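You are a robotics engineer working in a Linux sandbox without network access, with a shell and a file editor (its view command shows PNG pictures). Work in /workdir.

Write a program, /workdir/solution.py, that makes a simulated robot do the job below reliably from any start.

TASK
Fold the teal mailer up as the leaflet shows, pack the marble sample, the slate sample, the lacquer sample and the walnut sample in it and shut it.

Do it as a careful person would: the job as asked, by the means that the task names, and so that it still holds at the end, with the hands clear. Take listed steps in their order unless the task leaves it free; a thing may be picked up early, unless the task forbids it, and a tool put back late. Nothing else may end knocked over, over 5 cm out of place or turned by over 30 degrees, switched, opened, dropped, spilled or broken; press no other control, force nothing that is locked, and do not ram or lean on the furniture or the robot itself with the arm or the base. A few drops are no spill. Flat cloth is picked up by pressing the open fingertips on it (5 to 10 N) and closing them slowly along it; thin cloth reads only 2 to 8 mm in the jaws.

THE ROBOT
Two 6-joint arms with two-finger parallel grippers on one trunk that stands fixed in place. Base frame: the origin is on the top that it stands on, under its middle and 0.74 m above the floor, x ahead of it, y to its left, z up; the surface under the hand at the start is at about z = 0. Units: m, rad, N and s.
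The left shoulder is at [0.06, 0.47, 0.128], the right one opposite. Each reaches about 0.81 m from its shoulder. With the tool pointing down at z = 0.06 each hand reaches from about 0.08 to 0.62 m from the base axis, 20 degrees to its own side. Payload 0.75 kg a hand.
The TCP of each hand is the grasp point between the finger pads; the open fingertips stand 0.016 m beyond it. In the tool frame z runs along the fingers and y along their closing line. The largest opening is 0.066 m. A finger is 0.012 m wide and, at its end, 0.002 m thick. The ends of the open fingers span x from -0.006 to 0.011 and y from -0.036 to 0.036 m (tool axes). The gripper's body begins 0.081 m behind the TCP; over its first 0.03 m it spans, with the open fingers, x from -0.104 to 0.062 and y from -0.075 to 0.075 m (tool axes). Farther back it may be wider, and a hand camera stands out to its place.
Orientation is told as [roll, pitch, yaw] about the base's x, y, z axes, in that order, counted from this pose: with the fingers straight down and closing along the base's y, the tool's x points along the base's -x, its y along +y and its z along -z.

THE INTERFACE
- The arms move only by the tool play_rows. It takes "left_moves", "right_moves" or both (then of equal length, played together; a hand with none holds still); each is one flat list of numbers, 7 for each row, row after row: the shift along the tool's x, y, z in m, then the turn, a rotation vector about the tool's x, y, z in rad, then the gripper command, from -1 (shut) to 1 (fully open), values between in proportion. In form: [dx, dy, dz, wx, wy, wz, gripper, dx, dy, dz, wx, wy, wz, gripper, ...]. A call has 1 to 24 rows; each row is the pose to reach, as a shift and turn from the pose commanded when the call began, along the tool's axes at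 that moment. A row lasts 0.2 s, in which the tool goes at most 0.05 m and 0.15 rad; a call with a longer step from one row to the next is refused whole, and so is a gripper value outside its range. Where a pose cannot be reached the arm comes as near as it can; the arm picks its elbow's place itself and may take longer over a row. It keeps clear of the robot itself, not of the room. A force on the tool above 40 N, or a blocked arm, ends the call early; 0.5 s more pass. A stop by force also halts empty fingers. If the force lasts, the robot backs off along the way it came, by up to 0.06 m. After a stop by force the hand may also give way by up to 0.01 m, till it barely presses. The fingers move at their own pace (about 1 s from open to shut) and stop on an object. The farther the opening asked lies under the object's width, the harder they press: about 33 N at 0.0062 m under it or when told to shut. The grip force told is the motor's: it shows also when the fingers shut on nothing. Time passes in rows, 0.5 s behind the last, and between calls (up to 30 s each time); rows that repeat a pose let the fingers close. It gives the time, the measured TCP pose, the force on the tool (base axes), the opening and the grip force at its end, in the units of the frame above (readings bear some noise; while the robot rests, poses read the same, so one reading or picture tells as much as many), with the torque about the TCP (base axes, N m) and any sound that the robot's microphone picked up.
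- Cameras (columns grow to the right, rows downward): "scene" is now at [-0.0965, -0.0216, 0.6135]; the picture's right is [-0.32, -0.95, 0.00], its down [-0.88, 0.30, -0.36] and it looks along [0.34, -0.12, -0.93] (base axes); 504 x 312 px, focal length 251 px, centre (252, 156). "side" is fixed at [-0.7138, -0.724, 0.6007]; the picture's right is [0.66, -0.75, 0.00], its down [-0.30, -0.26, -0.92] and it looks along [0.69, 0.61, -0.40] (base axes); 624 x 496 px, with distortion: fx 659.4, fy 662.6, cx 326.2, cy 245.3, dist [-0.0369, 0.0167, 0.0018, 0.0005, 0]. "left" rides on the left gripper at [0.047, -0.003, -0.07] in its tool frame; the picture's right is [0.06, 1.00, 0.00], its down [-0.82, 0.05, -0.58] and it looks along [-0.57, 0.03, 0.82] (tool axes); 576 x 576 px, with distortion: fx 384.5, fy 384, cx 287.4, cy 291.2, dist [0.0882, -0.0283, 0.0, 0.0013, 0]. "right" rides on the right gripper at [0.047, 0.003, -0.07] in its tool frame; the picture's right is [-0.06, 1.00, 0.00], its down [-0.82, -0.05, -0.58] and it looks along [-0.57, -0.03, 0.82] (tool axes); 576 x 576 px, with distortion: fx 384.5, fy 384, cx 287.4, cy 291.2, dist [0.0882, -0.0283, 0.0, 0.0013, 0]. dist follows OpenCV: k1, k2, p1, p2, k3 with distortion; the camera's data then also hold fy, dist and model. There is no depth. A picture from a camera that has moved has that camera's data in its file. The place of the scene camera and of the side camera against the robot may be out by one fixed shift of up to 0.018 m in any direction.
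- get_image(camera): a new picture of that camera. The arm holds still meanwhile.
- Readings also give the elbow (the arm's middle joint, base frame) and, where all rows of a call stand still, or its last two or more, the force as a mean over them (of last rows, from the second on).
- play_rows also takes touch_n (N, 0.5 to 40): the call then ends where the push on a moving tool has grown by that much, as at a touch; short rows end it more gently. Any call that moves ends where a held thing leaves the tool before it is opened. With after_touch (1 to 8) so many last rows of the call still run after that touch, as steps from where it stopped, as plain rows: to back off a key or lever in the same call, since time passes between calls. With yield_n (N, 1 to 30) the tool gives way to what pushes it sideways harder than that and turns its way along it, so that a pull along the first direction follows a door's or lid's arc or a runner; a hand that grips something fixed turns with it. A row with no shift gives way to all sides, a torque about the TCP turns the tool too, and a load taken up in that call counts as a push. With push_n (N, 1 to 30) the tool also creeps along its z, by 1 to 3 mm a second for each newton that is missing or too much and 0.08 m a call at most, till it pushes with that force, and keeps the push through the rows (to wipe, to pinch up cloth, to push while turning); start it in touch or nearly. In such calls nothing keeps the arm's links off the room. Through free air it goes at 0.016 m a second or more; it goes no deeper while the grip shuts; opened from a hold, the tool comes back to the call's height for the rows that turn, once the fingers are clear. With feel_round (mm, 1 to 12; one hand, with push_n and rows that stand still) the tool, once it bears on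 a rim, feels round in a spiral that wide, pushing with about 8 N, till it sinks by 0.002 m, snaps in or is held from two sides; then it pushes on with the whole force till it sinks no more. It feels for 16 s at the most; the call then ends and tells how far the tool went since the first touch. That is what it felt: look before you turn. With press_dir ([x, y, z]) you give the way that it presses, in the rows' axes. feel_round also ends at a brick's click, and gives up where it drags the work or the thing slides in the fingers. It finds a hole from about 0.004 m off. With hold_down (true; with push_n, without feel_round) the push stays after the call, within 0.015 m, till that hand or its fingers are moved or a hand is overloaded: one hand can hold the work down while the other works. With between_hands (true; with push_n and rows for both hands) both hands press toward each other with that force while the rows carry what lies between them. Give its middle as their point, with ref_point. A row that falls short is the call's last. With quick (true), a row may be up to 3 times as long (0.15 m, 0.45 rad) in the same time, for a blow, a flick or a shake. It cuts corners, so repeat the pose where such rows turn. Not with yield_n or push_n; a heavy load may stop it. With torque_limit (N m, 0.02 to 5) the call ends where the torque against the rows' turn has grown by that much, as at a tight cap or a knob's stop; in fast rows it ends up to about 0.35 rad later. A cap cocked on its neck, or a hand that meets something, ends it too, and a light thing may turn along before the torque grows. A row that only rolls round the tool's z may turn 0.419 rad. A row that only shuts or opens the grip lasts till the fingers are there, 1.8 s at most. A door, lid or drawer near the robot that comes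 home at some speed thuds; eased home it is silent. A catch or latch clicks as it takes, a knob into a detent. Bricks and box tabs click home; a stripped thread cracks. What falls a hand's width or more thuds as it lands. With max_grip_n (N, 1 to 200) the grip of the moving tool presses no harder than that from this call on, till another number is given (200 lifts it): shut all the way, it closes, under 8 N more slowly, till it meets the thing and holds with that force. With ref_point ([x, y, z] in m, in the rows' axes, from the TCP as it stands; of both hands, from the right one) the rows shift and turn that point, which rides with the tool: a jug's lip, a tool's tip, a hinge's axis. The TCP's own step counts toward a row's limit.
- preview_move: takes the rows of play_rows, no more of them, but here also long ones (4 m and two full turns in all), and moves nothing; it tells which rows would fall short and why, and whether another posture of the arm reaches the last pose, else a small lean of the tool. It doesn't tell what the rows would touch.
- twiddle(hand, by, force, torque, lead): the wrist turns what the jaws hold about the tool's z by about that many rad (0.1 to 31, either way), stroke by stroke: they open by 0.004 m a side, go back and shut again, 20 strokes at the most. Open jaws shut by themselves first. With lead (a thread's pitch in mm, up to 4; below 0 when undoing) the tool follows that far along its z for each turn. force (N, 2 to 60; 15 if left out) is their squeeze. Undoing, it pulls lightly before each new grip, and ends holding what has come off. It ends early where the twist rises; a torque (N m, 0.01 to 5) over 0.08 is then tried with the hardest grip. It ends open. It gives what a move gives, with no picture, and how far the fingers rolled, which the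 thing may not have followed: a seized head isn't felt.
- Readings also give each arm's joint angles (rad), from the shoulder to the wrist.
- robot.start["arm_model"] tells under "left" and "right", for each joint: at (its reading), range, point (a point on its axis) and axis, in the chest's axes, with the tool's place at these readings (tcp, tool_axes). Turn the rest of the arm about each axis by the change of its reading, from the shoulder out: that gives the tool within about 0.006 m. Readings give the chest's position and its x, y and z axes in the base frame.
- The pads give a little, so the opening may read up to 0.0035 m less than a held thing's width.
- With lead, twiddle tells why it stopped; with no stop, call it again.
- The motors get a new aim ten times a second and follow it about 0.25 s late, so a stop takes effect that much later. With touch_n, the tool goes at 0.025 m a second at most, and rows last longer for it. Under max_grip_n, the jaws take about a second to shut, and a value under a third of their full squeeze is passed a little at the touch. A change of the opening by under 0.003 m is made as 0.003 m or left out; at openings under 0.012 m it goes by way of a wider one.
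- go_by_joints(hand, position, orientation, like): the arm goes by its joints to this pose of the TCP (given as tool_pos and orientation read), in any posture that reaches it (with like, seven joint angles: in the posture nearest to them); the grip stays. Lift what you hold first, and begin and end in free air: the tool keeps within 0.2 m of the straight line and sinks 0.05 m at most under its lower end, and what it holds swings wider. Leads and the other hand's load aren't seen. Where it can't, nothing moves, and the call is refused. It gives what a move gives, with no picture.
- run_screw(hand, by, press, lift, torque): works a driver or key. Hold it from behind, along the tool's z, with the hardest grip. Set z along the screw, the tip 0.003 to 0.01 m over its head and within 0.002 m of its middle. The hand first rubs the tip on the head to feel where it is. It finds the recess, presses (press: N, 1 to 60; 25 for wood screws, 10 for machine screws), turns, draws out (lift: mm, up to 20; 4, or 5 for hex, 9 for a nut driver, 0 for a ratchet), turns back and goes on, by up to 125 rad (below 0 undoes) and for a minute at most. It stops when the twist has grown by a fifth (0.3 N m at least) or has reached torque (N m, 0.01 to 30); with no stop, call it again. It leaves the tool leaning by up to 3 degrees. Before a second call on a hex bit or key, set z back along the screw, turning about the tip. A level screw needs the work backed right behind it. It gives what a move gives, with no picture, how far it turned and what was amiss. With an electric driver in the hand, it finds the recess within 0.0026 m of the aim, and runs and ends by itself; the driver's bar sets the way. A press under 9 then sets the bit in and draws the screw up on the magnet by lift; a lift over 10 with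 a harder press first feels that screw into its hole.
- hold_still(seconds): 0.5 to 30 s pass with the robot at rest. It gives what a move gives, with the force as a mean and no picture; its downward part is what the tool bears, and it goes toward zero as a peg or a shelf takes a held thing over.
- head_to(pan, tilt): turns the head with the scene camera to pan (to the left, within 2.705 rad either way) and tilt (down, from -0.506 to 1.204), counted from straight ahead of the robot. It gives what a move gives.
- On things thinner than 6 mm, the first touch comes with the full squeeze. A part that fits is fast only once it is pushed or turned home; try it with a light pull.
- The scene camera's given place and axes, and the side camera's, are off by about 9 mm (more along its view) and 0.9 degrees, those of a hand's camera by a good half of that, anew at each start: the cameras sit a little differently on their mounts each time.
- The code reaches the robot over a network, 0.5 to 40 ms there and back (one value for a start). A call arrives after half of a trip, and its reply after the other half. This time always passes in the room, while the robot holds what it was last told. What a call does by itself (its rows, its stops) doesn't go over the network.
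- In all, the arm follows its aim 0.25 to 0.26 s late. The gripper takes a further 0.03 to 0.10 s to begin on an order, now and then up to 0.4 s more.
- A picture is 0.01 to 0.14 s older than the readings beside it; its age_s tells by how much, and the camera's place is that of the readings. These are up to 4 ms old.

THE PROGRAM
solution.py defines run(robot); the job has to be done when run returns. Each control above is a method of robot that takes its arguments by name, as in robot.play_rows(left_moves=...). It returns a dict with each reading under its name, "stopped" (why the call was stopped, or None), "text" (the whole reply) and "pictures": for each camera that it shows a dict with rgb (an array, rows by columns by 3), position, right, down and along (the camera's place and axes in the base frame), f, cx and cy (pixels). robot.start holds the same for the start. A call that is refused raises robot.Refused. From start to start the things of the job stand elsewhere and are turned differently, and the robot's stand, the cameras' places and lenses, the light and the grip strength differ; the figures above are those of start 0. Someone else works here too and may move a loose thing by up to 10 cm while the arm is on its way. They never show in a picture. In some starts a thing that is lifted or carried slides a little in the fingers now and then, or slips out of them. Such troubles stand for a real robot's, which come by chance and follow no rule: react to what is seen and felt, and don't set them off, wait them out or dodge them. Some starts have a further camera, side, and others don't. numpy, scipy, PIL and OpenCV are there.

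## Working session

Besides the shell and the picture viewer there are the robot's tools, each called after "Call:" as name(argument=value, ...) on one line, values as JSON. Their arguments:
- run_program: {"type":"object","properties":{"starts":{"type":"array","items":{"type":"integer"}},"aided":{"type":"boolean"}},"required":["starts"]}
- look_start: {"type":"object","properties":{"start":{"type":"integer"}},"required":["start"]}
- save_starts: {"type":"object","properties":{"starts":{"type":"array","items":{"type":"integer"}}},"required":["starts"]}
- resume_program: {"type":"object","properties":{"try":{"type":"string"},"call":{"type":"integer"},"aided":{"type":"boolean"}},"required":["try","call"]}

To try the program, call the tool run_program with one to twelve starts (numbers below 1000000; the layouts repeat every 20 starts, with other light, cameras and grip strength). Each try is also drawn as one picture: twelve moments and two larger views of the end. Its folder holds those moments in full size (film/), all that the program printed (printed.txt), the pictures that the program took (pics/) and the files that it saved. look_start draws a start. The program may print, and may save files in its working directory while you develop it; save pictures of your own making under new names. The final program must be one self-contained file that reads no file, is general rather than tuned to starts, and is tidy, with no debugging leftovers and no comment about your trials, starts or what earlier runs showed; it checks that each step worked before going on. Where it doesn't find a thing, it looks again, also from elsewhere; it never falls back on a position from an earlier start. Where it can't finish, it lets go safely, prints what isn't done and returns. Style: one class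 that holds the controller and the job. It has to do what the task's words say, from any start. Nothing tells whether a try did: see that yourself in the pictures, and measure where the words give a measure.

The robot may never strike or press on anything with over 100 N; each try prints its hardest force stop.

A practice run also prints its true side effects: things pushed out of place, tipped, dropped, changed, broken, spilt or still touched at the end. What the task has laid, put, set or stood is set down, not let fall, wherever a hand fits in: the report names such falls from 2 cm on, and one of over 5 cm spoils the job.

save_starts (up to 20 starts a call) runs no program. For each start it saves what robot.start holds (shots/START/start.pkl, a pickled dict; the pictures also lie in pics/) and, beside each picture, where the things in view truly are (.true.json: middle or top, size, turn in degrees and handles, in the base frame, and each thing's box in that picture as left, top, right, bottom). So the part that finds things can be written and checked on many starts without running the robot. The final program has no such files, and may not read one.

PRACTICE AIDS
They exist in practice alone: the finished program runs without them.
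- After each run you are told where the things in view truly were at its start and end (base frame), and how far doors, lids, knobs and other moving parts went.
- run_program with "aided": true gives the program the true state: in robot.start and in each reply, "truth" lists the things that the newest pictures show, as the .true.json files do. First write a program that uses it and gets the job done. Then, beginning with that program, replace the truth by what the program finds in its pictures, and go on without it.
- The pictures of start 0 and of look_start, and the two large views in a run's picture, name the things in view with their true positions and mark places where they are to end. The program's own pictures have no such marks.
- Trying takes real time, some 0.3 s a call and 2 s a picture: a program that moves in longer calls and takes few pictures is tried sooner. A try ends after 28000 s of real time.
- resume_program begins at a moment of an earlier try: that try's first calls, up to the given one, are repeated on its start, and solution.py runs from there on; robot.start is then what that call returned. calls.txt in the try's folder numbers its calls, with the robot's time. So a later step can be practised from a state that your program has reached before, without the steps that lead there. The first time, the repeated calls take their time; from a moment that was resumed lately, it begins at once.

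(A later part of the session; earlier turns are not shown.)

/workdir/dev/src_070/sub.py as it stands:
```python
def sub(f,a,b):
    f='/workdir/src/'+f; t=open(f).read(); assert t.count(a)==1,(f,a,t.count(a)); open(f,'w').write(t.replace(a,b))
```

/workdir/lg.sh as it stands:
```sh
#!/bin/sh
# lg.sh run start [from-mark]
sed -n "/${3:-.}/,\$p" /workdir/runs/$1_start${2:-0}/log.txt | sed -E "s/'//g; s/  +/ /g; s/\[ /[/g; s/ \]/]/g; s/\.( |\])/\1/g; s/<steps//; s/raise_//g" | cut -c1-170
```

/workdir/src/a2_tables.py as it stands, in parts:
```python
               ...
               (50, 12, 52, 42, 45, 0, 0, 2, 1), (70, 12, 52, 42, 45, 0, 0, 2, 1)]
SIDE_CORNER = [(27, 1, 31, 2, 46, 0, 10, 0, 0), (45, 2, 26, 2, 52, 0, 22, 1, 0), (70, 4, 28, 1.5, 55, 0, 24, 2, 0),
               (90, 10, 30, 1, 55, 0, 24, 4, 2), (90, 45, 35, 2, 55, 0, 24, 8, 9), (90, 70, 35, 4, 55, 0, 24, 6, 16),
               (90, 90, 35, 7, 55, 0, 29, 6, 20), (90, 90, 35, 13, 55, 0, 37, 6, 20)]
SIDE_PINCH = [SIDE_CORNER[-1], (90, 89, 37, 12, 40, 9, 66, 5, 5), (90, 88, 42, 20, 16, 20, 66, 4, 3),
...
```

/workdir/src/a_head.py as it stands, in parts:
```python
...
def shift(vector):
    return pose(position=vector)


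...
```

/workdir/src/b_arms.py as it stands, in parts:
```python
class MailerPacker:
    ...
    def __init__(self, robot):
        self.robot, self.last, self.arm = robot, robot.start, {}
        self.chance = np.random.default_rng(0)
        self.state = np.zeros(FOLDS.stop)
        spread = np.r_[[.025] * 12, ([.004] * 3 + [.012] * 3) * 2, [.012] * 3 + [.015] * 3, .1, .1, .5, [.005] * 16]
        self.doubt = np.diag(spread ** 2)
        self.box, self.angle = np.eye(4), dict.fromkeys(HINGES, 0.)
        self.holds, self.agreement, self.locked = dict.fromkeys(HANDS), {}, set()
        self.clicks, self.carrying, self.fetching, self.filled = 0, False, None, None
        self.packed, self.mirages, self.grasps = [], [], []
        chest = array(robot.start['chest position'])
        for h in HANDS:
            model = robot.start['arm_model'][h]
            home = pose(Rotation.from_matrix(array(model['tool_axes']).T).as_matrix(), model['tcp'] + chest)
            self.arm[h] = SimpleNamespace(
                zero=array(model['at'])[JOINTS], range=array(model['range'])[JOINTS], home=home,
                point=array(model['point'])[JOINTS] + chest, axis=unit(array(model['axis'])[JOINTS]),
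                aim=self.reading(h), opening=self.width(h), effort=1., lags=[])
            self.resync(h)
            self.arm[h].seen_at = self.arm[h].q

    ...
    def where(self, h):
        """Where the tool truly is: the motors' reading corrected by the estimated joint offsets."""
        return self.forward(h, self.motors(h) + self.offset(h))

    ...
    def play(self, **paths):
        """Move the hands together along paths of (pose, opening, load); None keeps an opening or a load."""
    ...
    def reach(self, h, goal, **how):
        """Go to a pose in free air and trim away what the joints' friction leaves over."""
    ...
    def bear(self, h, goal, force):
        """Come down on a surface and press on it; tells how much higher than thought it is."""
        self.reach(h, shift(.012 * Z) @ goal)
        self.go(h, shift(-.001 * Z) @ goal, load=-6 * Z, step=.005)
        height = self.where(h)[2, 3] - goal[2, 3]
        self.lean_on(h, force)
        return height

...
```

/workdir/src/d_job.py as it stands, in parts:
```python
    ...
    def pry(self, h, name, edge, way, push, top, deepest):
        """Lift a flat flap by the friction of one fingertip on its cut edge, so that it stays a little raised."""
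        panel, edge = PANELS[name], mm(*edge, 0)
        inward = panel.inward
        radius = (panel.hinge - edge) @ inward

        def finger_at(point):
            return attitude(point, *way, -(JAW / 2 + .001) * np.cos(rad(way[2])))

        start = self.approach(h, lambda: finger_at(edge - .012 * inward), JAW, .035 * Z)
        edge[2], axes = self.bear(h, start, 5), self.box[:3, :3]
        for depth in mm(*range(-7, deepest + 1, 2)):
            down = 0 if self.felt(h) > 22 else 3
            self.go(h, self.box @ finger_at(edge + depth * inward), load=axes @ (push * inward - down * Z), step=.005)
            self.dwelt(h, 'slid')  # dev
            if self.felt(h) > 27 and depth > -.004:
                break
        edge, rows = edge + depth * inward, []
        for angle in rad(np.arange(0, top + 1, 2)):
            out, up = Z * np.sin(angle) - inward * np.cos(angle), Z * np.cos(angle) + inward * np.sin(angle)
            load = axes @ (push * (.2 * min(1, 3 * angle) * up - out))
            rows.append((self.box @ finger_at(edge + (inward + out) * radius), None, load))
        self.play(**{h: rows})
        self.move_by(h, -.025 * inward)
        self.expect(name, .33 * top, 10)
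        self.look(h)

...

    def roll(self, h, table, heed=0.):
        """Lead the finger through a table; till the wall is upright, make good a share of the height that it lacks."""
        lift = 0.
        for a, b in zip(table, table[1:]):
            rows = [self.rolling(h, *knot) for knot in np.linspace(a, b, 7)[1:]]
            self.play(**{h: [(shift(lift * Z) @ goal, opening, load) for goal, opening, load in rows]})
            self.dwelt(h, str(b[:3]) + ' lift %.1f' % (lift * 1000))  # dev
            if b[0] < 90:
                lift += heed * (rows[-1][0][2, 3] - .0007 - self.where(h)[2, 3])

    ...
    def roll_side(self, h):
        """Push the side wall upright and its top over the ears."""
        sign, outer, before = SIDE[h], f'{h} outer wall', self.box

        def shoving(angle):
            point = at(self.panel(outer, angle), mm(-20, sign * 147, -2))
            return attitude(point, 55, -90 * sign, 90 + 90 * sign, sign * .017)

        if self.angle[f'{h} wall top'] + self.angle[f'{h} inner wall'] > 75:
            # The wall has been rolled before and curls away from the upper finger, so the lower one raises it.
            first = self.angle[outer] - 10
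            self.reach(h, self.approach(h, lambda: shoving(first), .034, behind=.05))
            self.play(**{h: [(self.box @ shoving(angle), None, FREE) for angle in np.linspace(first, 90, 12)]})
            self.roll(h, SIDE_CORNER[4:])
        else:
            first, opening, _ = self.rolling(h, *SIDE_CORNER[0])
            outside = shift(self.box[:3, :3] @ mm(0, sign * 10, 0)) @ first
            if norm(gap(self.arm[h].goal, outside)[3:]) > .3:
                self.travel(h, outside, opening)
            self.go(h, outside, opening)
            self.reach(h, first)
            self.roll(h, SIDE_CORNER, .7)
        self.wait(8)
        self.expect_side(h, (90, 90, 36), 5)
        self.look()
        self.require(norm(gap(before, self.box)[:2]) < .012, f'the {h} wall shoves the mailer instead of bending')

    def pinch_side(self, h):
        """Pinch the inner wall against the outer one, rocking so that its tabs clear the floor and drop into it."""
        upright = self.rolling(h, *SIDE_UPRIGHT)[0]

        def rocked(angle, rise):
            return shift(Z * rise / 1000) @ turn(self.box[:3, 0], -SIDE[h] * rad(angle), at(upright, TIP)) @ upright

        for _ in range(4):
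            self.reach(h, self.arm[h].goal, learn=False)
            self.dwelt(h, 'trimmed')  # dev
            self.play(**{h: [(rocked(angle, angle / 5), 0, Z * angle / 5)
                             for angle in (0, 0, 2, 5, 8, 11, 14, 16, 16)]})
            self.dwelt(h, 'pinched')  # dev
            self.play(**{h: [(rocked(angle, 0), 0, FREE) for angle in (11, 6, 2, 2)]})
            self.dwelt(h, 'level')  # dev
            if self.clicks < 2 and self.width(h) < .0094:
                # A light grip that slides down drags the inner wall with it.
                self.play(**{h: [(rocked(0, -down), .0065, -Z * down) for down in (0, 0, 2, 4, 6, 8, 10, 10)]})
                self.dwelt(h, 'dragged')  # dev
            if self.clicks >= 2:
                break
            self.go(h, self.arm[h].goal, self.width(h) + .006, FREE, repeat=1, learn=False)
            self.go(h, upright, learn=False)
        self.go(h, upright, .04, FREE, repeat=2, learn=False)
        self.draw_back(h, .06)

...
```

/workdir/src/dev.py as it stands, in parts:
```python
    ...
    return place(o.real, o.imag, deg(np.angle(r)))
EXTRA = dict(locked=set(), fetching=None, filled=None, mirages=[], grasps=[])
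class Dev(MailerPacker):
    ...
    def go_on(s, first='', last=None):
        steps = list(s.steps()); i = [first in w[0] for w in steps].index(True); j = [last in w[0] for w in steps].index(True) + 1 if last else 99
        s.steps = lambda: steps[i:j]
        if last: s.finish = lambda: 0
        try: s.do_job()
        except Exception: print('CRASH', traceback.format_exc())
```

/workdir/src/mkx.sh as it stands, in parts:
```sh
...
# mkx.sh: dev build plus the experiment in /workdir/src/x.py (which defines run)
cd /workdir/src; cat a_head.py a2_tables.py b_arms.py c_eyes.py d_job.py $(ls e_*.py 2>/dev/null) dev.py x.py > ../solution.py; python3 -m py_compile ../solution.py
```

```bash
cd /workdir/src; cat > /tmp/e1.py <<'EOF'
from sub import sub
sub('d_job.py', '''    def roll(self, h, table, heed=0.):
        """Lead the finger through a table; till the wall is upright, make good a share of the height that it lacks."""
        lift = 0.
''', '''    def roll(self, h, table, height=0., heed=0.):
        """Lead the finger this high over a table's path; till the wall is upright, make good a share of its error."""
        lift = height
''')
sub('d_job.py', "lift += heed * (rows[-1][0][2, 3] - .0007 - self.where(h)[2, 3])", "lift += heed * (rows[-1][0][2, 3] + height - self.where(h)[2, 3])")
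sub('d_job.py', """            self.roll(h, SIDE_CORNER[4:])
""", """            self.ground -= .0015
            self.roll(h, SIDE_CORNER[5:], self.ground - .001)
""")
sub('d_job.py', "self.roll(h, SIDE_CORNER, .7)", "self.roll(h, SIDE_CORNER, self.ground - .001, .7)")
sub('d_job.py', """        edge[2], axes = self.bear(h, start, 5), self.box[:3, :3]
""", """        edge[2], axes = self.bear(h, start, 5), self.box[:3, :3]
        self.ground = np.clip(.7 * edge[2], -.001, .001)  # where this hand has felt the table
""")
sub('d_job.py', """        for _ in range(4):
            self.reach(h, self.arm[h].goal, learn=False)""", """        for firmness in (1, 1.5, 2, 2):
            self.reach(h, self.arm[h].goal, learn=False)""")
sub('d_job.py', """                self.play(**{h: [(rocked(0, -down), .0065, -Z * down) for down in (0, 0, 2, 4, 6, 8, 10, 10)]})
""", """                self.play(**{h: [(rocked(0, -down), .0085 - .002 * firmness, -Z * down * firmness)
                                 for down in (0, 0, 2, 4, 6, 8, 10, 10)]})
""")
sub('a2_tables.py', """SIDE_CORNER = [(27, 1, 31, 2, 46, 0, 10, 0, 0), (45, 2, 26, 2, 52, 0, 22, 1, 0), (70, 4, 28, 1.5, 55, 0, 24, 2, 0),
               (90, 10, 30, 1, 55, 0, 24, 4, 2), (90, 45, 35, 2, 55, 0, 24, 8, 9), (90, 70, 35, 4, 55, 0, 24, 6, 16),
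               (90, 90, 35, 7, 55, 0, 29, 6, 20), (90, 90, 35, 13, 55, 0, 37, 6, 20)]""",
"""SIDE_CORNER = [(27, 1, 31, 2, 46, 0, 10, 0, 0), (45, 2, 26, 2, 52, 0, 22, 1, 0), (70, 4, 28, 1.5, 55, 0, 24, 2, 0),
               (82, 6, 29, 1, 55, 0, 24, 3, 1), (90, 10, 30, 1, 55, 0, 24, 4, 2), (90, 45, 35, 2, 55, 0, 24, 8, 9),
               (90, 70, 35, 4, 55, 0, 24, 6, 16), (90, 90, 35, 7, 55, 0, 29, 6, 20), (90, 90, 35, 13, 55, 0, 37, 6, 20)]""")
sub('b_arms.py', "self.clicks, self.carrying, self.fetching, self.filled = 0, False, None, None", "self.clicks, self.ground, self.carrying, self.fetching, self.filled = 0, 0., False, None, None")
sub('dev.py', "EXTRA = dict(", "EXTRA = dict(ground=0., ")
EOF
PYTHONPATH=. python3 /tmp/e1.py; cat > x.py <<'EOF'
class Ex(Dev):
    def rolling(s, h, *knot):
        goal, opening, load = Dev.rolling(s, h, *knot)
        return shift(.0028 * Z * (knot[4] > 45.5)) @ goal, opening, load
    def dwelt(s, h, tag):
        s.VERBOSE = tag in ('pinched', 'level', 'dragged') or tag[:4] == '(90,'
        if s.VERBOSE: Dev.dwelt(s, h, tag)
        s.VERBOSE = False
def run(robot):
    Ex(robot, ('086_start206', 'fold_in_the_left_ears')).go_on('fold the left wall', 'fold the left wall')
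EOF
./mkx.sh
```

```text
(no output)
```

Call:
resume_program(try="086_start206", call=460, aided=true)

```text
start 206: the program ran to its end; ended at 764 s after 139 calls; force stops 0; side effects: mailer front is still touched; picture: runs/088_start206/film.png
truly, at the start (base frame, m): teal mailer middle [0.119, 0.174, 0.002], turned -118.0 degrees; marble sample middle [0.074, -0.129, 0.014], turned -96.0 degrees; teal mailer inside top [0.123, 0.172, 0.003], turned -118.0 degrees; slate sample middle [0.154, -0.221, 0.014], turned -96.0 degrees; lacquer sample middle [0.061, -0.206, 0.014], turned -102.0 degrees; walnut sample middle [0.167, -0.144, 0.014], turned -102.0 degrees; teal mailer tuck flap middle [0.359, 0.046, 0.002], turned to -0.0 degrees (shut 90.0, open 0.0); teal mailer lid middle [0.282, 0.087, 0.002], turned to -0.0 degrees (shut 90.0, open 0.0); blue pyjama top middle [0.324, -0.4, 0.029], its own corners (two of the hem, then the upper outer ends) [[0.372, -0.42, 0.002], [0.306, -0.414, 0.001], [0.238, -0.42, 0.001], [0.389, -0.362, 0.001]], the middle of its top edge [0.269, -0.385, 0.022], 20% lying open; mailer leaflet middle [0.524, 0.154, 0.133], turned -90.0 degrees; teal mailer right lid wing middle [0.231, -0.011, 0.002], turned to 0.0 degrees (shut 90.0, open 0.0); teal mailer left lid wing middle [0.335, 0.184, 0.002], turned to 0.0 degrees (shut 90.0, open 0.0); teal mailer back wall middle [0.202, 0.13, 0.002], turned to -0.0 degrees (shut 90.0, open 0.0); teal mailer right back ear middle [0.143, 0.023, 0.002], turned to 0.0 degrees (shut 90.0, open 0.0); teal mailer left back ear middle [0.258, 0.239, 0.002], turned to 0.0 degrees (shut 90.0, open 0.0); teal mailer right outer wall middle [0.058, 0.059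, 0.002], turned to 0.0 degrees (shut 90.0, open 0.0)
truly, at the end (base frame, m): teal mailer middle [0.246, 0.092, 0.002], turned -99.0 degrees; marble sample middle [0.074, -0.129, 0.014], turned -96.0 degrees; teal mailer inside top [0.25, 0.092, 0.003], turned -99.0 degrees; slate sample middle [0.154, -0.221, 0.014], turned -96.0 degrees; lacquer sample middle [0.061, -0.206, 0.014], turned -102.0 degrees; walnut sample middle [0.167, -0.144, 0.014], turned -102.0 degrees; teal mailer front wall middle [0.185, 0.102, 0.033], turned to 90.1 degrees (shut 90.0, open 0.0); teal mailer left wall top middle [0.261, 0.186, 0.065], turned to 77.9 degrees (shut 90.0, open 0.0); teal mailer right front ear middle [0.197, 0.004, 0.032], turned to 89.6 degrees (shut 90.0, open 0.0); teal mailer left front ear middle [0.228, 0.192, 0.032], turned to 89.6 degrees (shut 90.0, open 0.0); teal mailer left inner wall middle [0.261, 0.182, 0.035], turned to 101.3 degrees (shut 90.0, open 0.0); teal mailer left outer wall middle [0.262, 0.189, 0.033], turned to 89.7 degrees (shut 90.0, open 0.0); teal mailer right inner wall middle [0.231, 0.002, 0.035], turned to 99.1 degrees (shut 90.0, open 0.0); teal mailer right wall top middle [0.23, -0.002, 0.065], turned to 80.1 degrees (shut 90.0, open 0.0); teal mailer right outer wall middle [0.23, -0.005, 0.033], turned to 89.6 degrees (shut 90.0, open 0.0); teal mailer left back ear middle [0.295, 0.181, 0.032], turned to 89.6 degrees (shut 90.0, open 0.0)
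truly, parts that move: teal mailer tuck flap turns from 90 (shut) to 0 (open) degrees: -0 at the start, -0 to -0 on the way, -0 at the end; teal mailer lid turns from 90 (shut) to 0 (open) degrees: -0 at the start, -0 to 0.6 on the way, 0.6 at the end; teal mailer right lid wing turns from 90 (shut) to 0 (open) degrees: 0 at the start, 0 to 1.3 on the way, 1.3 at the end; teal mailer left lid wing turns from 90 (shut) to 0 (open) degrees: 0 at the start, 0 to 0.2 on the way, 0.2 at the end; teal mailer back wall turns from 90 (shut) to 0 (open) degrees: -0 at the start, -0 to 88.8 on the way, 88.8 at the end; teal mailer right back ear turns from 90 (shut) to 0 (open) degrees: 0 at the start, 0 to 89.5 on the way, 89.5 at the end; teal mailer left back ear turns from 90 (shut) to 0 (open) degrees: 0 at the start, 0 to 90.1 on the way, 89.6 at the end; teal mailer right outer wall turns from 90 (shut) to 0 (open) degrees: 0 at the start, 0 to 89.6 on the way, 89.6 at the end
```

```bash
cd /workdir; ./lg.sh 088 206 "start_side<fold_side" | sed -E 's/ tip \[[^]]*\]//; s/ box .*//' | head -60
```

```text
L 505 start_side<fold_side [248 83 -11] e [2 -2.1 0.5] s74 l50 liwa 35(-8) lowa 31(+1) 
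L 510 carry<hold_for [249 91 -9] e [2 -3.3 0.5] s77 liwa 35(-8) 
 at 524 (90, 10, 30) lift 0.3 l err [-0.8 -1.1 0.5] F 4 w 22.8 {lowa: 90.0, lfe: 89.6, lbe: 89.6}
 at 527 (90, 45, 35) lift 0.3 l err [-0.6 -0 -0.2] F 14 w 23.6 {lwat: 14.9, liwa: 57.2}
 at 530 (90, 70, 35) lift 0.3 l err [-0.8 0.4 -6.3] F 8 w 23.8 {lwat: 72.4, lowa: 86.2}
 at 533 (90, 90, 35) lift 0.3 l err [-1.9 -0.5 -4.9] F 21 w 28.4 {liwa: 61.6}
 at 536 (90, 90, 35) lift 0.3 l err [-4.2 0.2 -7.6] F 14 w 39.6 {liwa: 67.9}
L 538 roll_side<fold_side [248 91 -10] e [2.1 -1.5 -0.1] s73 lfe 89(-5) lwat 75(+14) liwa 65(-29) 
 at 541 (90, 89, 37) lift 0.0 l err [-6.4 0.4 -7.2] F 6 w 26.2 {liwa: 70.4}
 at 544 (90, 88, 42) lift 0.0 l err [-5.7 -1.5 -5.6] F 8 w 25.2 {lwat: 77.3, liwa: 66.4, lowa: 90.4}
 at 547 (90, 88, 50) lift 0.0 l err [-0.3 -1.7 -0.3] F 9 w 36.8 {}
 !! 548 roll<fold_side stopped in row 6 (left hand): the held thing left the tool
 at 551 (90, 90, 68) lift 0.0 l err [-0.6 -1.1 -0.9] F 5 w 22.6 {liwa: 74.8, lwat: 85.4}
 at 558 pinched l err [-0.1 -4.6 0.7] F 9 w 13.6 {lwat: 47.2, liwa: 124.8}
 at 561 level l err [-0.5 -1.7 2.1] F 10 w 8.4 {lwat: 68.9, liwa: 111.1}
 at 564 dragged l err [-0.2 -1.3 2.2] F 15 w 9.0 {liwa: 104.7, lwat: 75.6}
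 at 572 pinched l err [-1.7 -3.7 -1.4] F 9 w 13.6 {liwa: 124.6, lwat: 47.5}
 at 575 level l err [-1.8 -0.7 -0.2] F 7 w 8.4 {liwa: 111.5, lwat: 68.5}
 at 578 dragged l err [-1.6 -0.4 0.6] F 18 w 8.8 {liwa: 105.2, lwat: 75.0}
 at 587 pinched l err [0.2 -3.2 0.6] F 9 w 13.6 {liwa: 124.8, lwat: 47.2}
 at 590 level l err [0.7 -0.4 1.7] F 6 w 8.4 {liwa: 111.6, lwat: 68.5}
 !! 591 pinch_side<fold_side heard: click, click
 at 593 dragged l err [-0.3 0.1 1.3] F 24 w 8.6 {liwa: 100.4, lwat: 79.9}
L 597 fold_side [248 90 -9] e [2.4 -1.7 0.1] s72 l84 
MARK fold_the_left_wall call 598 t 763.0
MARK take_the_hands_away call 599 t 764.0
The mailer is packed and shut.
```

```bash
cd /workdir/src; cat > /tmp/e1.py <<'EOF'
from sub import sub
sub('d_job.py', "for firmness in (1, 1.5, 2, 2):", "for firmness in (1.5, 2.1, 2.4, 2.4):")
sub('d_job.py', "# A light grip that slides down drags the inner wall with it.", "# A grip that just slides drags the inner wall down with it.")
sub('a2_tables.py', """               (90, 70, 35, 4, 55, 0, 24, 6, 16), (90, 90, 35, 7, 55, 0, 29, 6, 20), (90, 90, 35, 13, 55, 0, 37, 6, 20)]""",
"""               (90, 70, 35, 4, 55, 0, 24, 6, 16), (90, 90, 35, 7, 55, 0, 29, 6, 20),
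               (90, 90, 35, 13, 55, 0, 37, 6, 20)]""")
EOF
PYTHONPATH=. python3 /tmp/e1.py; ./mk.sh "Dev(robot).go_on()"; awk 'length>120{print FILENAME": "FNR}' a_head.py a2_tables.py b_arms.py c_eyes.py d_job.py e_*.py; time OMP_NUM_THREADS=1 python3 fake.py 3 2>&1 | tail -8 | cut -c1-200; tail -3 ../solution.py
```

```text
JOINTS by_joints<anchor [ 0.1 -0.4  2.   0.   1.5  0.1]
Trying to shut the lid: the lid does not stay shut.
JOINTS by_joints<anchor [ 0.1 -0.4  2.   0.   1.5  0.1]
Trying to shut the lid: the lid does not stay shut.
JOINTS by_joints<anchor [ 0.1 -0.4  2.   0.   1.5  0.1]
Trying to shut the lid: the lid does not stay shut.
Not done: shut the lid.
time 1068
        except Exception: print('CRASH', traceback.format_exc())
def run(robot):
    Dev(robot).go_on()
real	0m16.554s
user	0m16.153s
sys	0m0.230s
```

Call:
run_program(starts=[208,210,211,212,213,214,215,216,217,219,226,227], aided=true)

```text
start 208: the program ran to its end; ended at 1143 s after 833 calls; force stops 1, the hardest at 40 N; side effects: none; picture: runs/089_start208/film.png
truly, at the start (base frame, m): teal mailer middle [0.07, 0.159, 0.002], turned -90.0 degrees; marble sample middle [0.123, -0.212, 0.014], turned 163.0 degrees; teal mailer inside top [0.074, 0.159, 0.003], turned -90.0 degrees; slate sample middle [0.017, -0.272, 0.014], turned 163.0 degrees; lacquer sample middle [0.05, -0.184, 0.014], turned 156.0 degrees; walnut sample middle [0.09, -0.3, 0.014], turned 156.0 degrees; blue pyjama top middle [0.324, -0.4, 0.029], its own corners (two of the hem, then the upper outer ends) [[0.372, -0.42, 0.002], [0.306, -0.414, 0.001], [0.238, -0.42, 0.001], [0.389, -0.362, 0.001]], the middle of its top edge [0.269, -0.385, 0.022], 20% lying open; fingertip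 towel middle [0.454, 0.679, 0.019], its own corners [[0.475, 0.755, 0.003], [0.546, 0.674, 0.003], [0.334, 0.617, 0.003], [0.465, 0.736, 0.029]], 33% lying open; fingertip towel middle [0.28, 0.71, 0.023], its own corners [[0.336, 0.695, 0.003], [0.292, 0.608, 0.003], [0.227, 0.621, 0.003], [0.358, 0.745, 0.003]], 27% lying open; teal mailer left lid wing middle [0.255, 0.269, 0.002], turned to 0.0 degrees (shut 90.0, open 0.0); mailer leaflet middle [0.525, 0.18, 0.133], turned -98.0 degrees; sample board middle [0.07, -0.242, 0.005], turned 159.0 degrees; teal mailer left back ear middle [0.161, 0.281, 0.002], turned to 0.0 degrees (shut 90.0, open 0.0); teal mailer tuck flap middle [0.342, 0.159, 0.002], turned to -0.0 degrees (shut 90.0, open 0.0); teal mailer lid middle [0.254, 0.159, 0.002], turned to -0.0 degrees (shut 90.0, open 0.0); teal mailer left inner wall middle [0.069, 0.358, 0.002], turned to 0.0 degrees (shut 90.0, open 0.0)
truly, at the end (base frame, m): teal mailer middle [0.236, 0.062, 0.002], turned -90.0 degrees; marble sample middle [0.27, 0.101, 0.011], turned 2.0 degrees; teal mailer inside top [0.24, 0.062, 0.003], turned -90.0 degrees; slate sample middle [0.275, 0.027, 0.011], turned 0.0 degrees; lacquer sample middle [0.218, 0.1, 0.011], turned -179.0 degrees; walnut sample middle [0.215, 0.023, 0.011], turned 178.0 degrees; blue pyjama top middle [0.324, -0.4, 0.029], its own corners (two of the hem, then the upper outer ends) [[0.372, -0.42, 0.002], [0.306, -0.414, 0.001], [0.238, -0.42, 0.001], [0.389, -0.362, 0.001]], the middle of its top edge [0.269, -0.385, 0.022], 20% lying open; teal mailer left wall top middle [0.237, 0.157, 0.065], turned to 81.4 degrees (shut 90.0, open 0.0); teal mailer left back ear middle [0.27, 0.157, 0.031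], turned to 89.6 degrees (shut 90.0, open 0.0); teal mailer left outer wall middle [0.237, 0.161, 0.033], turned to 89.6 degrees (shut 90.0, open 0.0); teal mailer left inner wall middle [0.237, 0.153, 0.035], turned to 97.9 degrees (shut 90.0, open 0.0); fingertip towel middle [0.28, 0.71, 0.023], its own corners [[0.336, 0.695, 0.003], [0.292, 0.608, 0.003], [0.227, 0.621, 0.003], [0.358, 0.745, 0.003]], 27% lying open; teal mailer left lid wing middle [0.237, 0.149, 0.039], turned to 89.1 degrees (shut 90.0, open 0.0); teal mailer left front ear middle [0.202, 0.157, 0.032], turned to 89.5 degrees (shut 90.0, open 0.0); fingertip towel middle [0.454, 0.679, 0.019], its own corners [[0.475, 0.755, 0.003], [0.546, 0.674, 0.003], [0.334, 0.617, 0.003], [0.465, 0.736, 0.029]], 33% lying open; mailer leaflet middle [0.525, 0.18, 0.133], turned -98.0 degrees
truly, parts that move: teal mailer left lid wing turns from 90 (shut) to 0 (open) degrees: 0 at the start, 0 to 155.8 on the way, 89.1 at the end; teal mailer left back ear turns from 90 (shut) to 0 (open) degrees: 0 at the start, -14.8 to 154.8 on the way, 89.6 at the end; teal mailer tuck flap turns from 90 (shut) to 0 (open) degrees: -0 at the start, -1 to 120.3 on the way, 88.3 at the end; teal mailer lid turns from 90 (shut) to 0 (open) degrees: -0 at the start, -5.4 to 91.3 on the way, 91.3 at the end; teal mailer left inner wall turns from 90 (shut) to 0 (open) degrees: 0 at the start, 0 to 116 on the way, 97.9 at the end; teal mailer right back ear turns from 90 (shut) to 0 (open) degrees: 0 at the start, -33.2 to 154.8 on the way, 89.6 at the end; teal mailer back wall turns from 90 (shut) to 0 (open) degrees: -0 at the start, -0 to 149 on the way, 90.9 at the end; teal mailer right outer wall turns from 90 (shut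) to 0 (open) degrees: 0 at the start, -0.1 to 90.9 on the way, 89.6 at the end

start 210: the program ran to its end; ended at 1158 s after 843 calls; force stops 1, the hardest at 40 N; side effects: none; picture: runs/089_start210/film.png
truly, at the start (base frame, m): teal mailer middle [0.126, 0.152, 0.002], turned -103.0 degrees; marble sample middle [0.125, -0.174, 0.014], turned -155.0 degrees; teal mailer inside top [0.13, 0.151, 0.003], turned -103.0 degrees; slate sample middle [0.088, -0.29, 0.014], turned -155.0 degrees; lacquer sample middle [0.053, -0.203, 0.014], turned -161.0 degrees; walnut sample middle [0.16, -0.261, 0.014], turned -161.0 degrees; blue pyjama top middle [0.324, -0.4, 0.029], its own corners (two of the hem, then the upper outer ends) [[0.372, -0.42, 0.002], [0.306, -0.414, 0.001], [0.238, -0.42, 0.001], [0.389, -0.362, 0.001]], the middle of its top edge [0.269, -0.385, 0.022], 20% lying open; fingertip towel middle [0.454, 0.679, 0.019], its own corners [[0.475, 0.755, 0.003], [0.546, 0.674, 0.003], [0.334, 0.617, 0.003], [0.464, 0.736, 0.029]], 33% lying open; fingertip towel middle [0.28, 0.71, 0.023], its own corners [[0.336, 0.695, 0.003], [0.292, 0.608, 0.003], [0.227, 0.621, 0.003], [0.358, 0.745, 0.003]], 27% lying open; teal mailer left inner wall middle [0.17, 0.346, 0.002], turned to 0.0 degrees (shut 90.0, open 0.0); teal mailer left lid wing middle [0.331, 0.219, 0.002], turned to 0.0 degrees (shut 90.0, open 0.0); teal mailer left back ear middle [0.242, 0.251, 0.002], turned to 0.0 degrees (shut 90.0, open 0.0); teal mailer left wall top middle [0.162, 0.313, 0.002], turned to 0.0 degrees (shut 90.0, open 0.0); sample board middle [0.107, -0.232, 0.005], turned -158.0 degrees; teal mailer left outer wall middle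 [0.154, 0.279, 0.002], turned to 0.0 degrees (shut 90.0, open 0.0); mailer leaflet middle [0.538, 0.097, 0.133], turned -89.0 degrees
truly, at the end (base frame, m): teal mailer middle [0.236, 0.062, 0.002], turned -90.0 degrees; marble sample middle [0.272, 0.1, 0.011], turned 0.0 degrees; teal mailer inside top [0.24, 0.062, 0.003], turned -90.0 degrees; slate sample middle [0.275, 0.025, 0.011], turned 180.0 degrees; lacquer sample middle [0.215, 0.096, 0.011], turned 180.0 degrees; walnut sample middle [0.214, 0.025, 0.011], turned -179.0 degrees; blue pyjama top middle [0.324, -0.4, 0.029], its own corners (two of the hem, then the upper outer ends) [[0.372, -0.42, 0.002], [0.306, -0.414, 0.001], [0.238, -0.42, 0.001], [0.389, -0.362, 0.001]], the middle of its top edge [0.269, -0.385, 0.022], 20% lying open; teal mailer left wall top middle [0.235, 0.157, 0.065], turned to 88.9 degrees (shut 90.0, open 0.0); teal mailer left back ear middle [0.268, 0.157, 0.031], turned to 89.6 degrees (shut 90.0, open 0.0); teal mailer left outer wall middle [0.235, 0.161, 0.033], turned to 89.6 degrees (shut 90.0, open 0.0); fingertip towel middle [0.28, 0.71, 0.023], its own corners [[0.336, 0.695, 0.003], [0.292, 0.608, 0.003], [0.227, 0.621, 0.003], [0.358, 0.745, 0.003]], 27% lying open; teal mailer left inner wall middle [0.235, 0.154, 0.034], turned to 90.5 degrees (shut 90.0, open 0.0); teal mailer left lid wing middle [0.235, 0.15, 0.039], turned to 89.1 degrees (shut 90.0, open 0.0); fingertip towel middle [0.454, 0.679, 0.019], its own corners [[0.475, 0.755, 0.003], [0.546, 0.674, 0.003], [0.334, 0.617, 0.003], [0.464, 0.736, 0.029]], 33% lying open; teal mailer left front ear middle [0.201, 0.157, 0.032], turned to 89.5 degrees (shut 90.0, open 0.0); sample board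 middle [0.107, -0.232, 0.005], turned -158.0 degrees
truly, parts that move: teal mailer left inner wall turns from 90 (shut) to 0 (open) degrees: 0 at the start, 0 to 115.5 on the way, 90.5 at the end; teal mailer left lid wing turns from 90 (shut) to 0 (open) degrees: 0 at the start, 0 to 156.4 on the way, 89.1 at the end; teal mailer left back ear turns from 90 (shut) to 0 (open) degrees: 0 at the start, -16.2 to 156.2 on the way, 89.6 at the end; teal mailer left wall top turns from 90 (shut) to 0 (open) degrees: 0 at the start, -0.3 to 98.1 on the way, 88.9 at the end; teal mailer left outer wall turns from 90 (shut) to 0 (open) degrees: 0 at the start, -0.1 to 90.4 on the way, 89.6 at the end; teal mailer right back ear turns from 90 (shut) to 0 (open) degrees: 0 at the start, -35.7 to 155.4 on the way, 89.6 at the end; teal mailer right outer wall turns from 90 (shut) to 0 (open) degrees: 0 at the start, -0.1 to 91.1 on the way, 89.6 at the end; teal mailer back wall turns from 90 (shut) to 0 (open) degrees: -0 at the start, -0 to 149.6 on the way, 91.2 at the end

start 211: the program ran to its end; ended at 1250 s after 899 calls; force stops 2, the hardest at 40 N; side effects: none; picture: runs/089_start211/film.png
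truly, at the start (base frame, m): teal mailer middle [0.132, 0.177, 0.002], turned -106.0 degrees; marble sample middle [0.065, -0.29, 0.014], turned -20.0 degrees; teal mailer inside top [0.136, 0.175, 0.003], turned -106.0 degrees; slate sample middle [0.174, -0.235, 0.014], turned -20.0 degrees; lacquer sample middle [0.137, -0.321, 0.014], turned -26.0 degrees; walnut sample middle [0.102, -0.204, 0.014], turned -26.0 degrees; fingertip towel middle [0.454, 0.679, 0.019], its own corners [[0.475, 0.755, 0.003], [0.546, 0.674, 0.003], [0.334, 0.617, 0.003], [0.464, 0.736, 0.029]], 33% lying open; blue pyjama top middle [0.324, -0.4, 0.029], its own corners (two of the hem, then the upper outer ends) [[0.372, -0.42, 0.002], [0.306, -0.414, 0.001], [0.238, -0.42, 0.001], [0.389, -0.362, 0.001]], the middle of its top edge [0.269, -0.385, 0.022], 20% lying open; teal mailer left inner wall middle [0.188, 0.368, 0.002], turned to 0.0 degrees (shut 90.0, open 0.0); teal mailer left lid wing middle [0.341, 0.231, 0.002], turned to 0.0 degrees (shut 90.0, open 0.0); teal mailer left back ear middle [0.254, 0.268, 0.002], turned to 0.0 degrees (shut 90.0, open 0.0); fingertip towel middle [0.28, 0.71, 0.023], its own corners [[0.336, 0.695, 0.003], [0.292, 0.608, 0.003], [0.227, 0.621, 0.003], [0.358, 0.745, 0.003]], 27% lying open; teal mailer left wall top middle [0.178, 0.335, 0.002], turned to 0.0 degrees (shut 90.0, open 0.0); teal mailer left outer wall middle [0.168, 0.301, 0.002], turned to 0.0 degrees (shut 90.0, open 0.0); sample board middle [0.12, -0.262, 0.005], turned -23.0 degrees; mailer leaflet middle [0.557, 0.121, 0.133], turned -100.0 degrees
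truly, at the end (base frame, m): teal mailer middle [0.239, 0.064, 0.002], turned -90.0 degrees; marble sample middle [0.275, 0.101, 0.011], turned 1.0 degrees; teal mailer inside top [0.243, 0.064, 0.003], turned -90.0 degrees; slate sample middle [0.277, 0.028, 0.011], turned 0.0 degrees; lacquer sample middle [0.228, 0.101, 0.011], turned 90.0 degrees; walnut sample middle [0.221, 0.028, 0.011], turned -1.0 degrees; blue pyjama top middle [0.324, -0.4, 0.029], its own corners (two of the hem, then the upper outer ends) [[0.372, -0.42, 0.002], [0.306, -0.414, 0.001], [0.238, -0.42, 0.001], [0.389, -0.362, 0.001]], the middle of its top edge [0.269, -0.385, 0.022], 20% lying open; teal mailer left wall top middle [0.24, 0.159, 0.065], turned to 80.5 degrees (shut 90.0, open 0.0); sample board middle [0.12, -0.262, 0.005], turned -23.0 degrees; teal mailer left back ear middle [0.273, 0.159, 0.031], turned to 89.6 degrees (shut 90.0, open 0.0); teal mailer left outer wall middle [0.24, 0.163, 0.033], turned to 89.6 degrees (shut 90.0, open 0.0); teal mailer left inner wall middle [0.24, 0.155, 0.035], turned to 98.8 degrees (shut 90.0, open 0.0); teal mailer left lid wing middle [0.24, 0.151, 0.039], turned to 89.1 degrees (shut 90.0, open 0.0); fingertip towel middle [0.28, 0.71, 0.023], its own corners [[0.336, 0.695, 0.003], [0.292, 0.608, 0.003], [0.227, 0.621, 0.003], [0.358, 0.745, 0.003]], 27% lying open; teal mailer left front ear middle [0.205, 0.159, 0.032], turned to 89.5 degrees (shut 90.0, open 0.0); fingertip towel middle [0.454, 0.679, 0.019], its own corners [[0.475, 0.755, 0.003], [0.546, 0.674, 0.003], [0.334, 0.617, 0.003], [0.464, 0.736, 0.029]], 33% lying open
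truly, parts that move: teal mailer left inner wall turns from 90 (shut) to 0 (open) degrees: 0 at the start, -0.1 to 120.4 on the way, 98.8 at the end; teal mailer left lid wing turns from 90 (shut) to 0 (open) degrees: 0 at the start, 0 to 156.8 on the way, 89.1 at the end; teal mailer left back ear turns from 90 (shut) to 0 (open) degrees: 0 at the start, -15.6 to 156.6 on the way, 89.6 at the end; teal mailer left wall top turns from 90 (shut) to 0 (open) degrees: 0 at the start, -0.3 to 98.9 on the way, 80.5 at the end; teal mailer left outer wall turns from 90 (shut) to 0 (open) degrees: 0 at the start, -0.1 to 90.6 on the way, 89.6 at the end; teal mailer right back ear turns from 90 (shut) to 0 (open) degrees: 0 at the start, -35.9 to 158.6 on the way, 89.6 at the end; teal mailer back wall turns from 90 (shut) to 0 (open) degrees: -0 at the start, -0 to 149.3 on the way, 91.2 at the end; teal mailer right outer wall turns from 90 (shut) to 0 (open) degrees: 0 at the start, -0.1 to 91.1 on the way, 89.7 at the end

start 212: the program ran to its end; ended at 1105 s after 784 calls; force stops 2, the hardest at 40 N; side effects: none; picture: runs/089_start212/film.png
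truly, at the start (base frame, m): teal mailer middle [0.109, 0.161, 0.002], turned -88.0 degrees; marble sample middle [0.035, -0.335, 0.014], turned 21.0 degrees; teal mailer inside top [0.113, 0.161, 0.003], turned -88.0 degrees; slate sample middle [0.08, -0.222, 0.014], turned 21.0 degrees; lacquer sample middle [0.109, -0.311, 0.014], turned 15.0 degrees; walnut sample middle [0.006, -0.246, 0.014], turned 15.0 degrees; blue pyjama top middle [0.324, -0.4, 0.029], its own corners (two of the hem, then the upper outer ends) [[0.372, -0.42, 0.002], [0.306, -0.414, 0.001], [0.238, -0.42, 0.001], [0.389, -0.362, 0.001]], the middle of its top edge [0.269, -0.385, 0.022], 20% lying open; fingertip towel middle [0.454, 0.679, 0.019], its own corners [[0.475, 0.755, 0.003], [0.546, 0.674, 0.003], [0.334, 0.617, 0.003], [0.464, 0.736, 0.029]], 33% lying open; mailer leaflet middle [0.52, 0.201, 0.133], turned -96.0 degrees; teal mailer left lid wing middle [0.29, 0.279, 0.002], turned to 0.0 degrees (shut 90.0, open 0.0); fingertip towel middle [0.28, 0.71, 0.023], its own corners [[0.336, 0.695, 0.003], [0.292, 0.608, 0.003], [0.227, 0.621, 0.003], [0.358, 0.745, 0.003]], 27% lying open; teal mailer left back ear middle [0.196, 0.287, 0.002], turned to 0.0 degrees (shut 90.0, open 0.0); sample board middle [0.057, -0.278, 0.005], turned 18.0 degrees; teal mailer tuck flap middle [0.381, 0.172, 0.002], turned to -0.0 degrees (shut 90.0, open 0.0); teal mailer left inner wall middle [0.101, 0.36, 0.002], turned to 0.0 degrees (shut 90.0, open 0.0); teal mailer lid middle [0.293, 0.168, 0.002], turned to -0.0 degrees (shut 90.0, open 0.0)
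truly, at the end (base frame, m): teal mailer middle [0.233, 0.072, 0.002], turned -91.0 degrees; marble sample middle [0.267, 0.11, 0.011], turned 89.0 degrees; teal mailer inside top [0.237, 0.072, 0.003], turned -91.0 degrees; slate sample middle [0.269, 0.035, 0.011], turned 178.0 degrees; lacquer sample middle [0.209, 0.112, 0.011], turned 180.0 degrees; walnut sample middle [0.213, 0.037, 0.011], turned 179.0 degrees; blue pyjama top middle [0.324, -0.4, 0.029], its own corners (two of the hem, then the upper outer ends) [[0.372, -0.42, 0.002], [0.306, -0.414, 0.001], [0.238, -0.42, 0.001], [0.389, -0.362, 0.001]], the middle of its top edge [0.269, -0.385, 0.022], 20% lying open; teal mailer left wall top middle [0.235, 0.168, 0.065], turned to 85.0 degrees (shut 90.0, open 0.0); teal mailer left back ear middle [0.268, 0.167, 0.031], turned to 89.6 degrees (shut 90.0, open 0.0); teal mailer left outer wall middle [0.235, 0.171, 0.033], turned to 89.6 degrees (shut 90.0, open 0.0); fingertip towel middle [0.28, 0.71, 0.023], its own corners [[0.336, 0.695, 0.003], [0.292, 0.608, 0.003], [0.227, 0.621, 0.003], [0.358, 0.745, 0.003]], 27% lying open; teal mailer left inner wall middle [0.234, 0.164, 0.034], turned to 94.3 degrees (shut 90.0, open 0.0); teal mailer left lid wing middle [0.235, 0.16, 0.039], turned to 89.1 degrees (shut 90.0, open 0.0); teal mailer left front ear middle [0.2, 0.168, 0.032], turned to 89.5 degrees (shut 90.0, open 0.0); mailer leaflet middle [0.52, 0.201, 0.133], turned -96.0 degrees; fingertip towel middle [0.454, 0.679, 0.019], its own corners [[0.475, 0.755, 0.003], [0.546, 0.674, 0.003], [0.334, 0.617, 0.003], [0.464, 0.736, 0.029]], 33% lying open
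truly, parts that move: teal mailer left lid wing turns from 90 (shut) to 0 (open) degrees: 0 at the start, 0 to 156.6 on the way, 89.1 at the end; teal mailer left back ear turns from 90 (shut) to 0 (open) degrees: 0 at the start, -14.7 to 152 on the way, 89.6 at the end; teal mailer tuck flap turns from 90 (shut) to 0 (open) degrees: -0 at the start, -1.7 to 121.1 on the way, 88.3 at the end; teal mailer left inner wall turns from 90 (shut) to 0 (open) degrees: 0 at the start, 0 to 114.2 on the way, 94.3 at the end; teal mailer lid turns from 90 (shut) to 0 (open) degrees: -0 at the start, -5.1 to 91.3 on the way, 91.3 at the end; teal mailer right outer wall turns from 90 (shut) to 0 (open) degrees: 0 at the start, -0.1 to 91 on the way, 89.6 at the end; teal mailer right back ear turns from 90 (shut) to 0 (open) degrees: 0 at the start, -33.7 to 155.6 on the way, 89.6 at the end; teal mailer back wall turns from 90 (shut) to 0 (open) degrees: -0 at the start, -0 to 149 on the way, 90.9 at the end

start 213: the program ran to its end; ended at 1420 s after 1018 calls; force stops 4, the hardest at 43 N; side effects: none; picture: runs/089_start213/film.png
truly, at the start (base frame, m): teal mailer middle [0.139, 0.148, 0.002], turned -106.0 degrees; marble sample middle [0.068, -0.225, 0.014], turned -120.0 degrees; teal mailer inside top [0.143, 0.147, 0.003], turned -106.0 degrees; slate sample middle [0.105, -0.341, 0.014], turned -120.0 degrees; lacquer sample middle [0.025, -0.29, 0.014], turned -126.0 degrees; walnut sample middle [0.147, -0.276, 0.014], turned -126.0 degrees; blue pyjama top middle [0.324, -0.4, 0.029], its own corners (two of the hem, then the upper outer ends) [[0.372, -0.42, 0.002], [0.306, -0.414, 0.001], [0.238, -0.42, 0.001], [0.389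, -0.362, 0.001]], the middle of its top edge [0.269, -0.385, 0.022], 20% lying open; fingertip towel middle [0.454, 0.679, 0.019], its own corners [[0.475, 0.755, 0.003], [0.546, 0.674, 0.003], [0.334, 0.617, 0.003], [0.464, 0.736, 0.029]], 33% lying open; teal mailer left inner wall middle [0.193, 0.34, 0.002], turned to 0.0 degrees (shut 90.0, open 0.0); fingertip towel middle [0.28, 0.71, 0.023], its own corners [[0.336, 0.695, 0.003], [0.292, 0.608, 0.003], [0.227, 0.621, 0.003], [0.358, 0.745, 0.003]], 27% lying open; teal mailer left back ear middle [0.26, 0.241, 0.002], turned to 0.0 degrees (shut 90.0, open 0.0); teal mailer left wall top middle [0.184, 0.307, 0.002], turned to 0.0 degrees (shut 90.0, open 0.0); teal mailer left lid wing middle [0.348, 0.204, 0.002], turned to 0.0 degrees (shut 90.0, open 0.0); teal mailer left outer wall middle [0.174, 0.273, 0.002], turned to 0.0 degrees (shut 90.0, open 0.0); sample board middle [0.086, -0.283, 0.005], turned -123.0 degrees
truly, at the end (base frame, m): teal mailer middle [0.243, 0.069, 0.002], turned -91.0 degrees; marble sample middle [0.28, 0.107, 0.011], turned -2.0 degrees; teal mailer inside top [0.247, 0.069, 0.003], turned -91.0 degrees; slate sample middle [0.281, 0.033, 0.011], turned -2.0 degrees; lacquer sample middle [0.223, 0.105, 0.011], turned 0.0 degrees; walnut sample middle [0.222, 0.034, 0.011], turned -1.0 degrees; blue pyjama top middle [0.324, -0.4, 0.029], its own corners (two of the hem, then the upper outer ends) [[0.372, -0.42, 0.002], [0.306, -0.414, 0.001], [0.238, -0.42, 0.001], [0.389, -0.362, 0.001]], the middle of its top edge [0.269, -0.385, 0.022], 20% lying open; teal mailer left wall top middle [0.244, 0.164, 0.065], turned to 87.1 degrees (shut 90.0, open 0.0); teal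 mailer left back ear middle [0.277, 0.164, 0.031], turned to 89.6 degrees (shut 90.0, open 0.0); teal mailer left outer wall middle [0.244, 0.167, 0.033], turned to 89.6 degrees (shut 90.0, open 0.0); fingertip towel middle [0.28, 0.71, 0.023], its own corners [[0.336, 0.695, 0.003], [0.292, 0.608, 0.003], [0.227, 0.621, 0.003], [0.358, 0.745, 0.003]], 27% lying open; teal mailer left inner wall middle [0.244, 0.16, 0.034], turned to 92.2 degrees (shut 90.0, open 0.0); teal mailer left lid wing middle [0.244, 0.156, 0.039], turned to 89.1 degrees (shut 90.0, open 0.0); sample board middle [0.086, -0.283, 0.005], turned -123.0 degrees; fingertip towel middle [0.454, 0.679, 0.019], its own corners [[0.475, 0.755, 0.003], [0.546, 0.674, 0.003], [0.334, 0.617, 0.003], [0.464, 0.736, 0.029]], 33% lying open; teal mailer left front ear middle [0.209, 0.164, 0.032], turned to 89.5 degrees (shut 90.0, open 0.0)
truly, parts that move: teal mailer left inner wall turns from 90 (shut) to 0 (open) degrees: 0 at the start, -0.1 to 118 on the way, 92.2 at the end; teal mailer left back ear turns from 90 (shut) to 0 (open) degrees: 0 at the start, -16.4 to 155.7 on the way, 89.6 at the end; teal mailer left wall top turns from 90 (shut) to 0 (open) degrees: 0 at the start, -0.3 to 98.2 on the way, 87.1 at the end; teal mailer left lid wing turns from 90 (shut) to 0 (open) degrees: 0 at the start, 0 to 156.7 on the way, 89.1 at the end; teal mailer left outer wall turns from 90 (shut) to 0 (open) degrees: 0 at the start, -0.1 to 90.5 on the way, 89.6 at the end; teal mailer right back ear turns from 90 (shut) to 0 (open) degrees: 0 at the start, -35.5 to 154.2 on the way, 89.6 at the end; teal mailer back wall turns from 90 (shut) to 0 (open) degrees: -0 at the start, -0 to 149.6 on the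 way, 90.8 at the end; teal mailer right outer wall turns from 90 (shut) to 0 (open) degrees: 0 at the start, -0.1 to 91.4 on the way, 89.7 at the end

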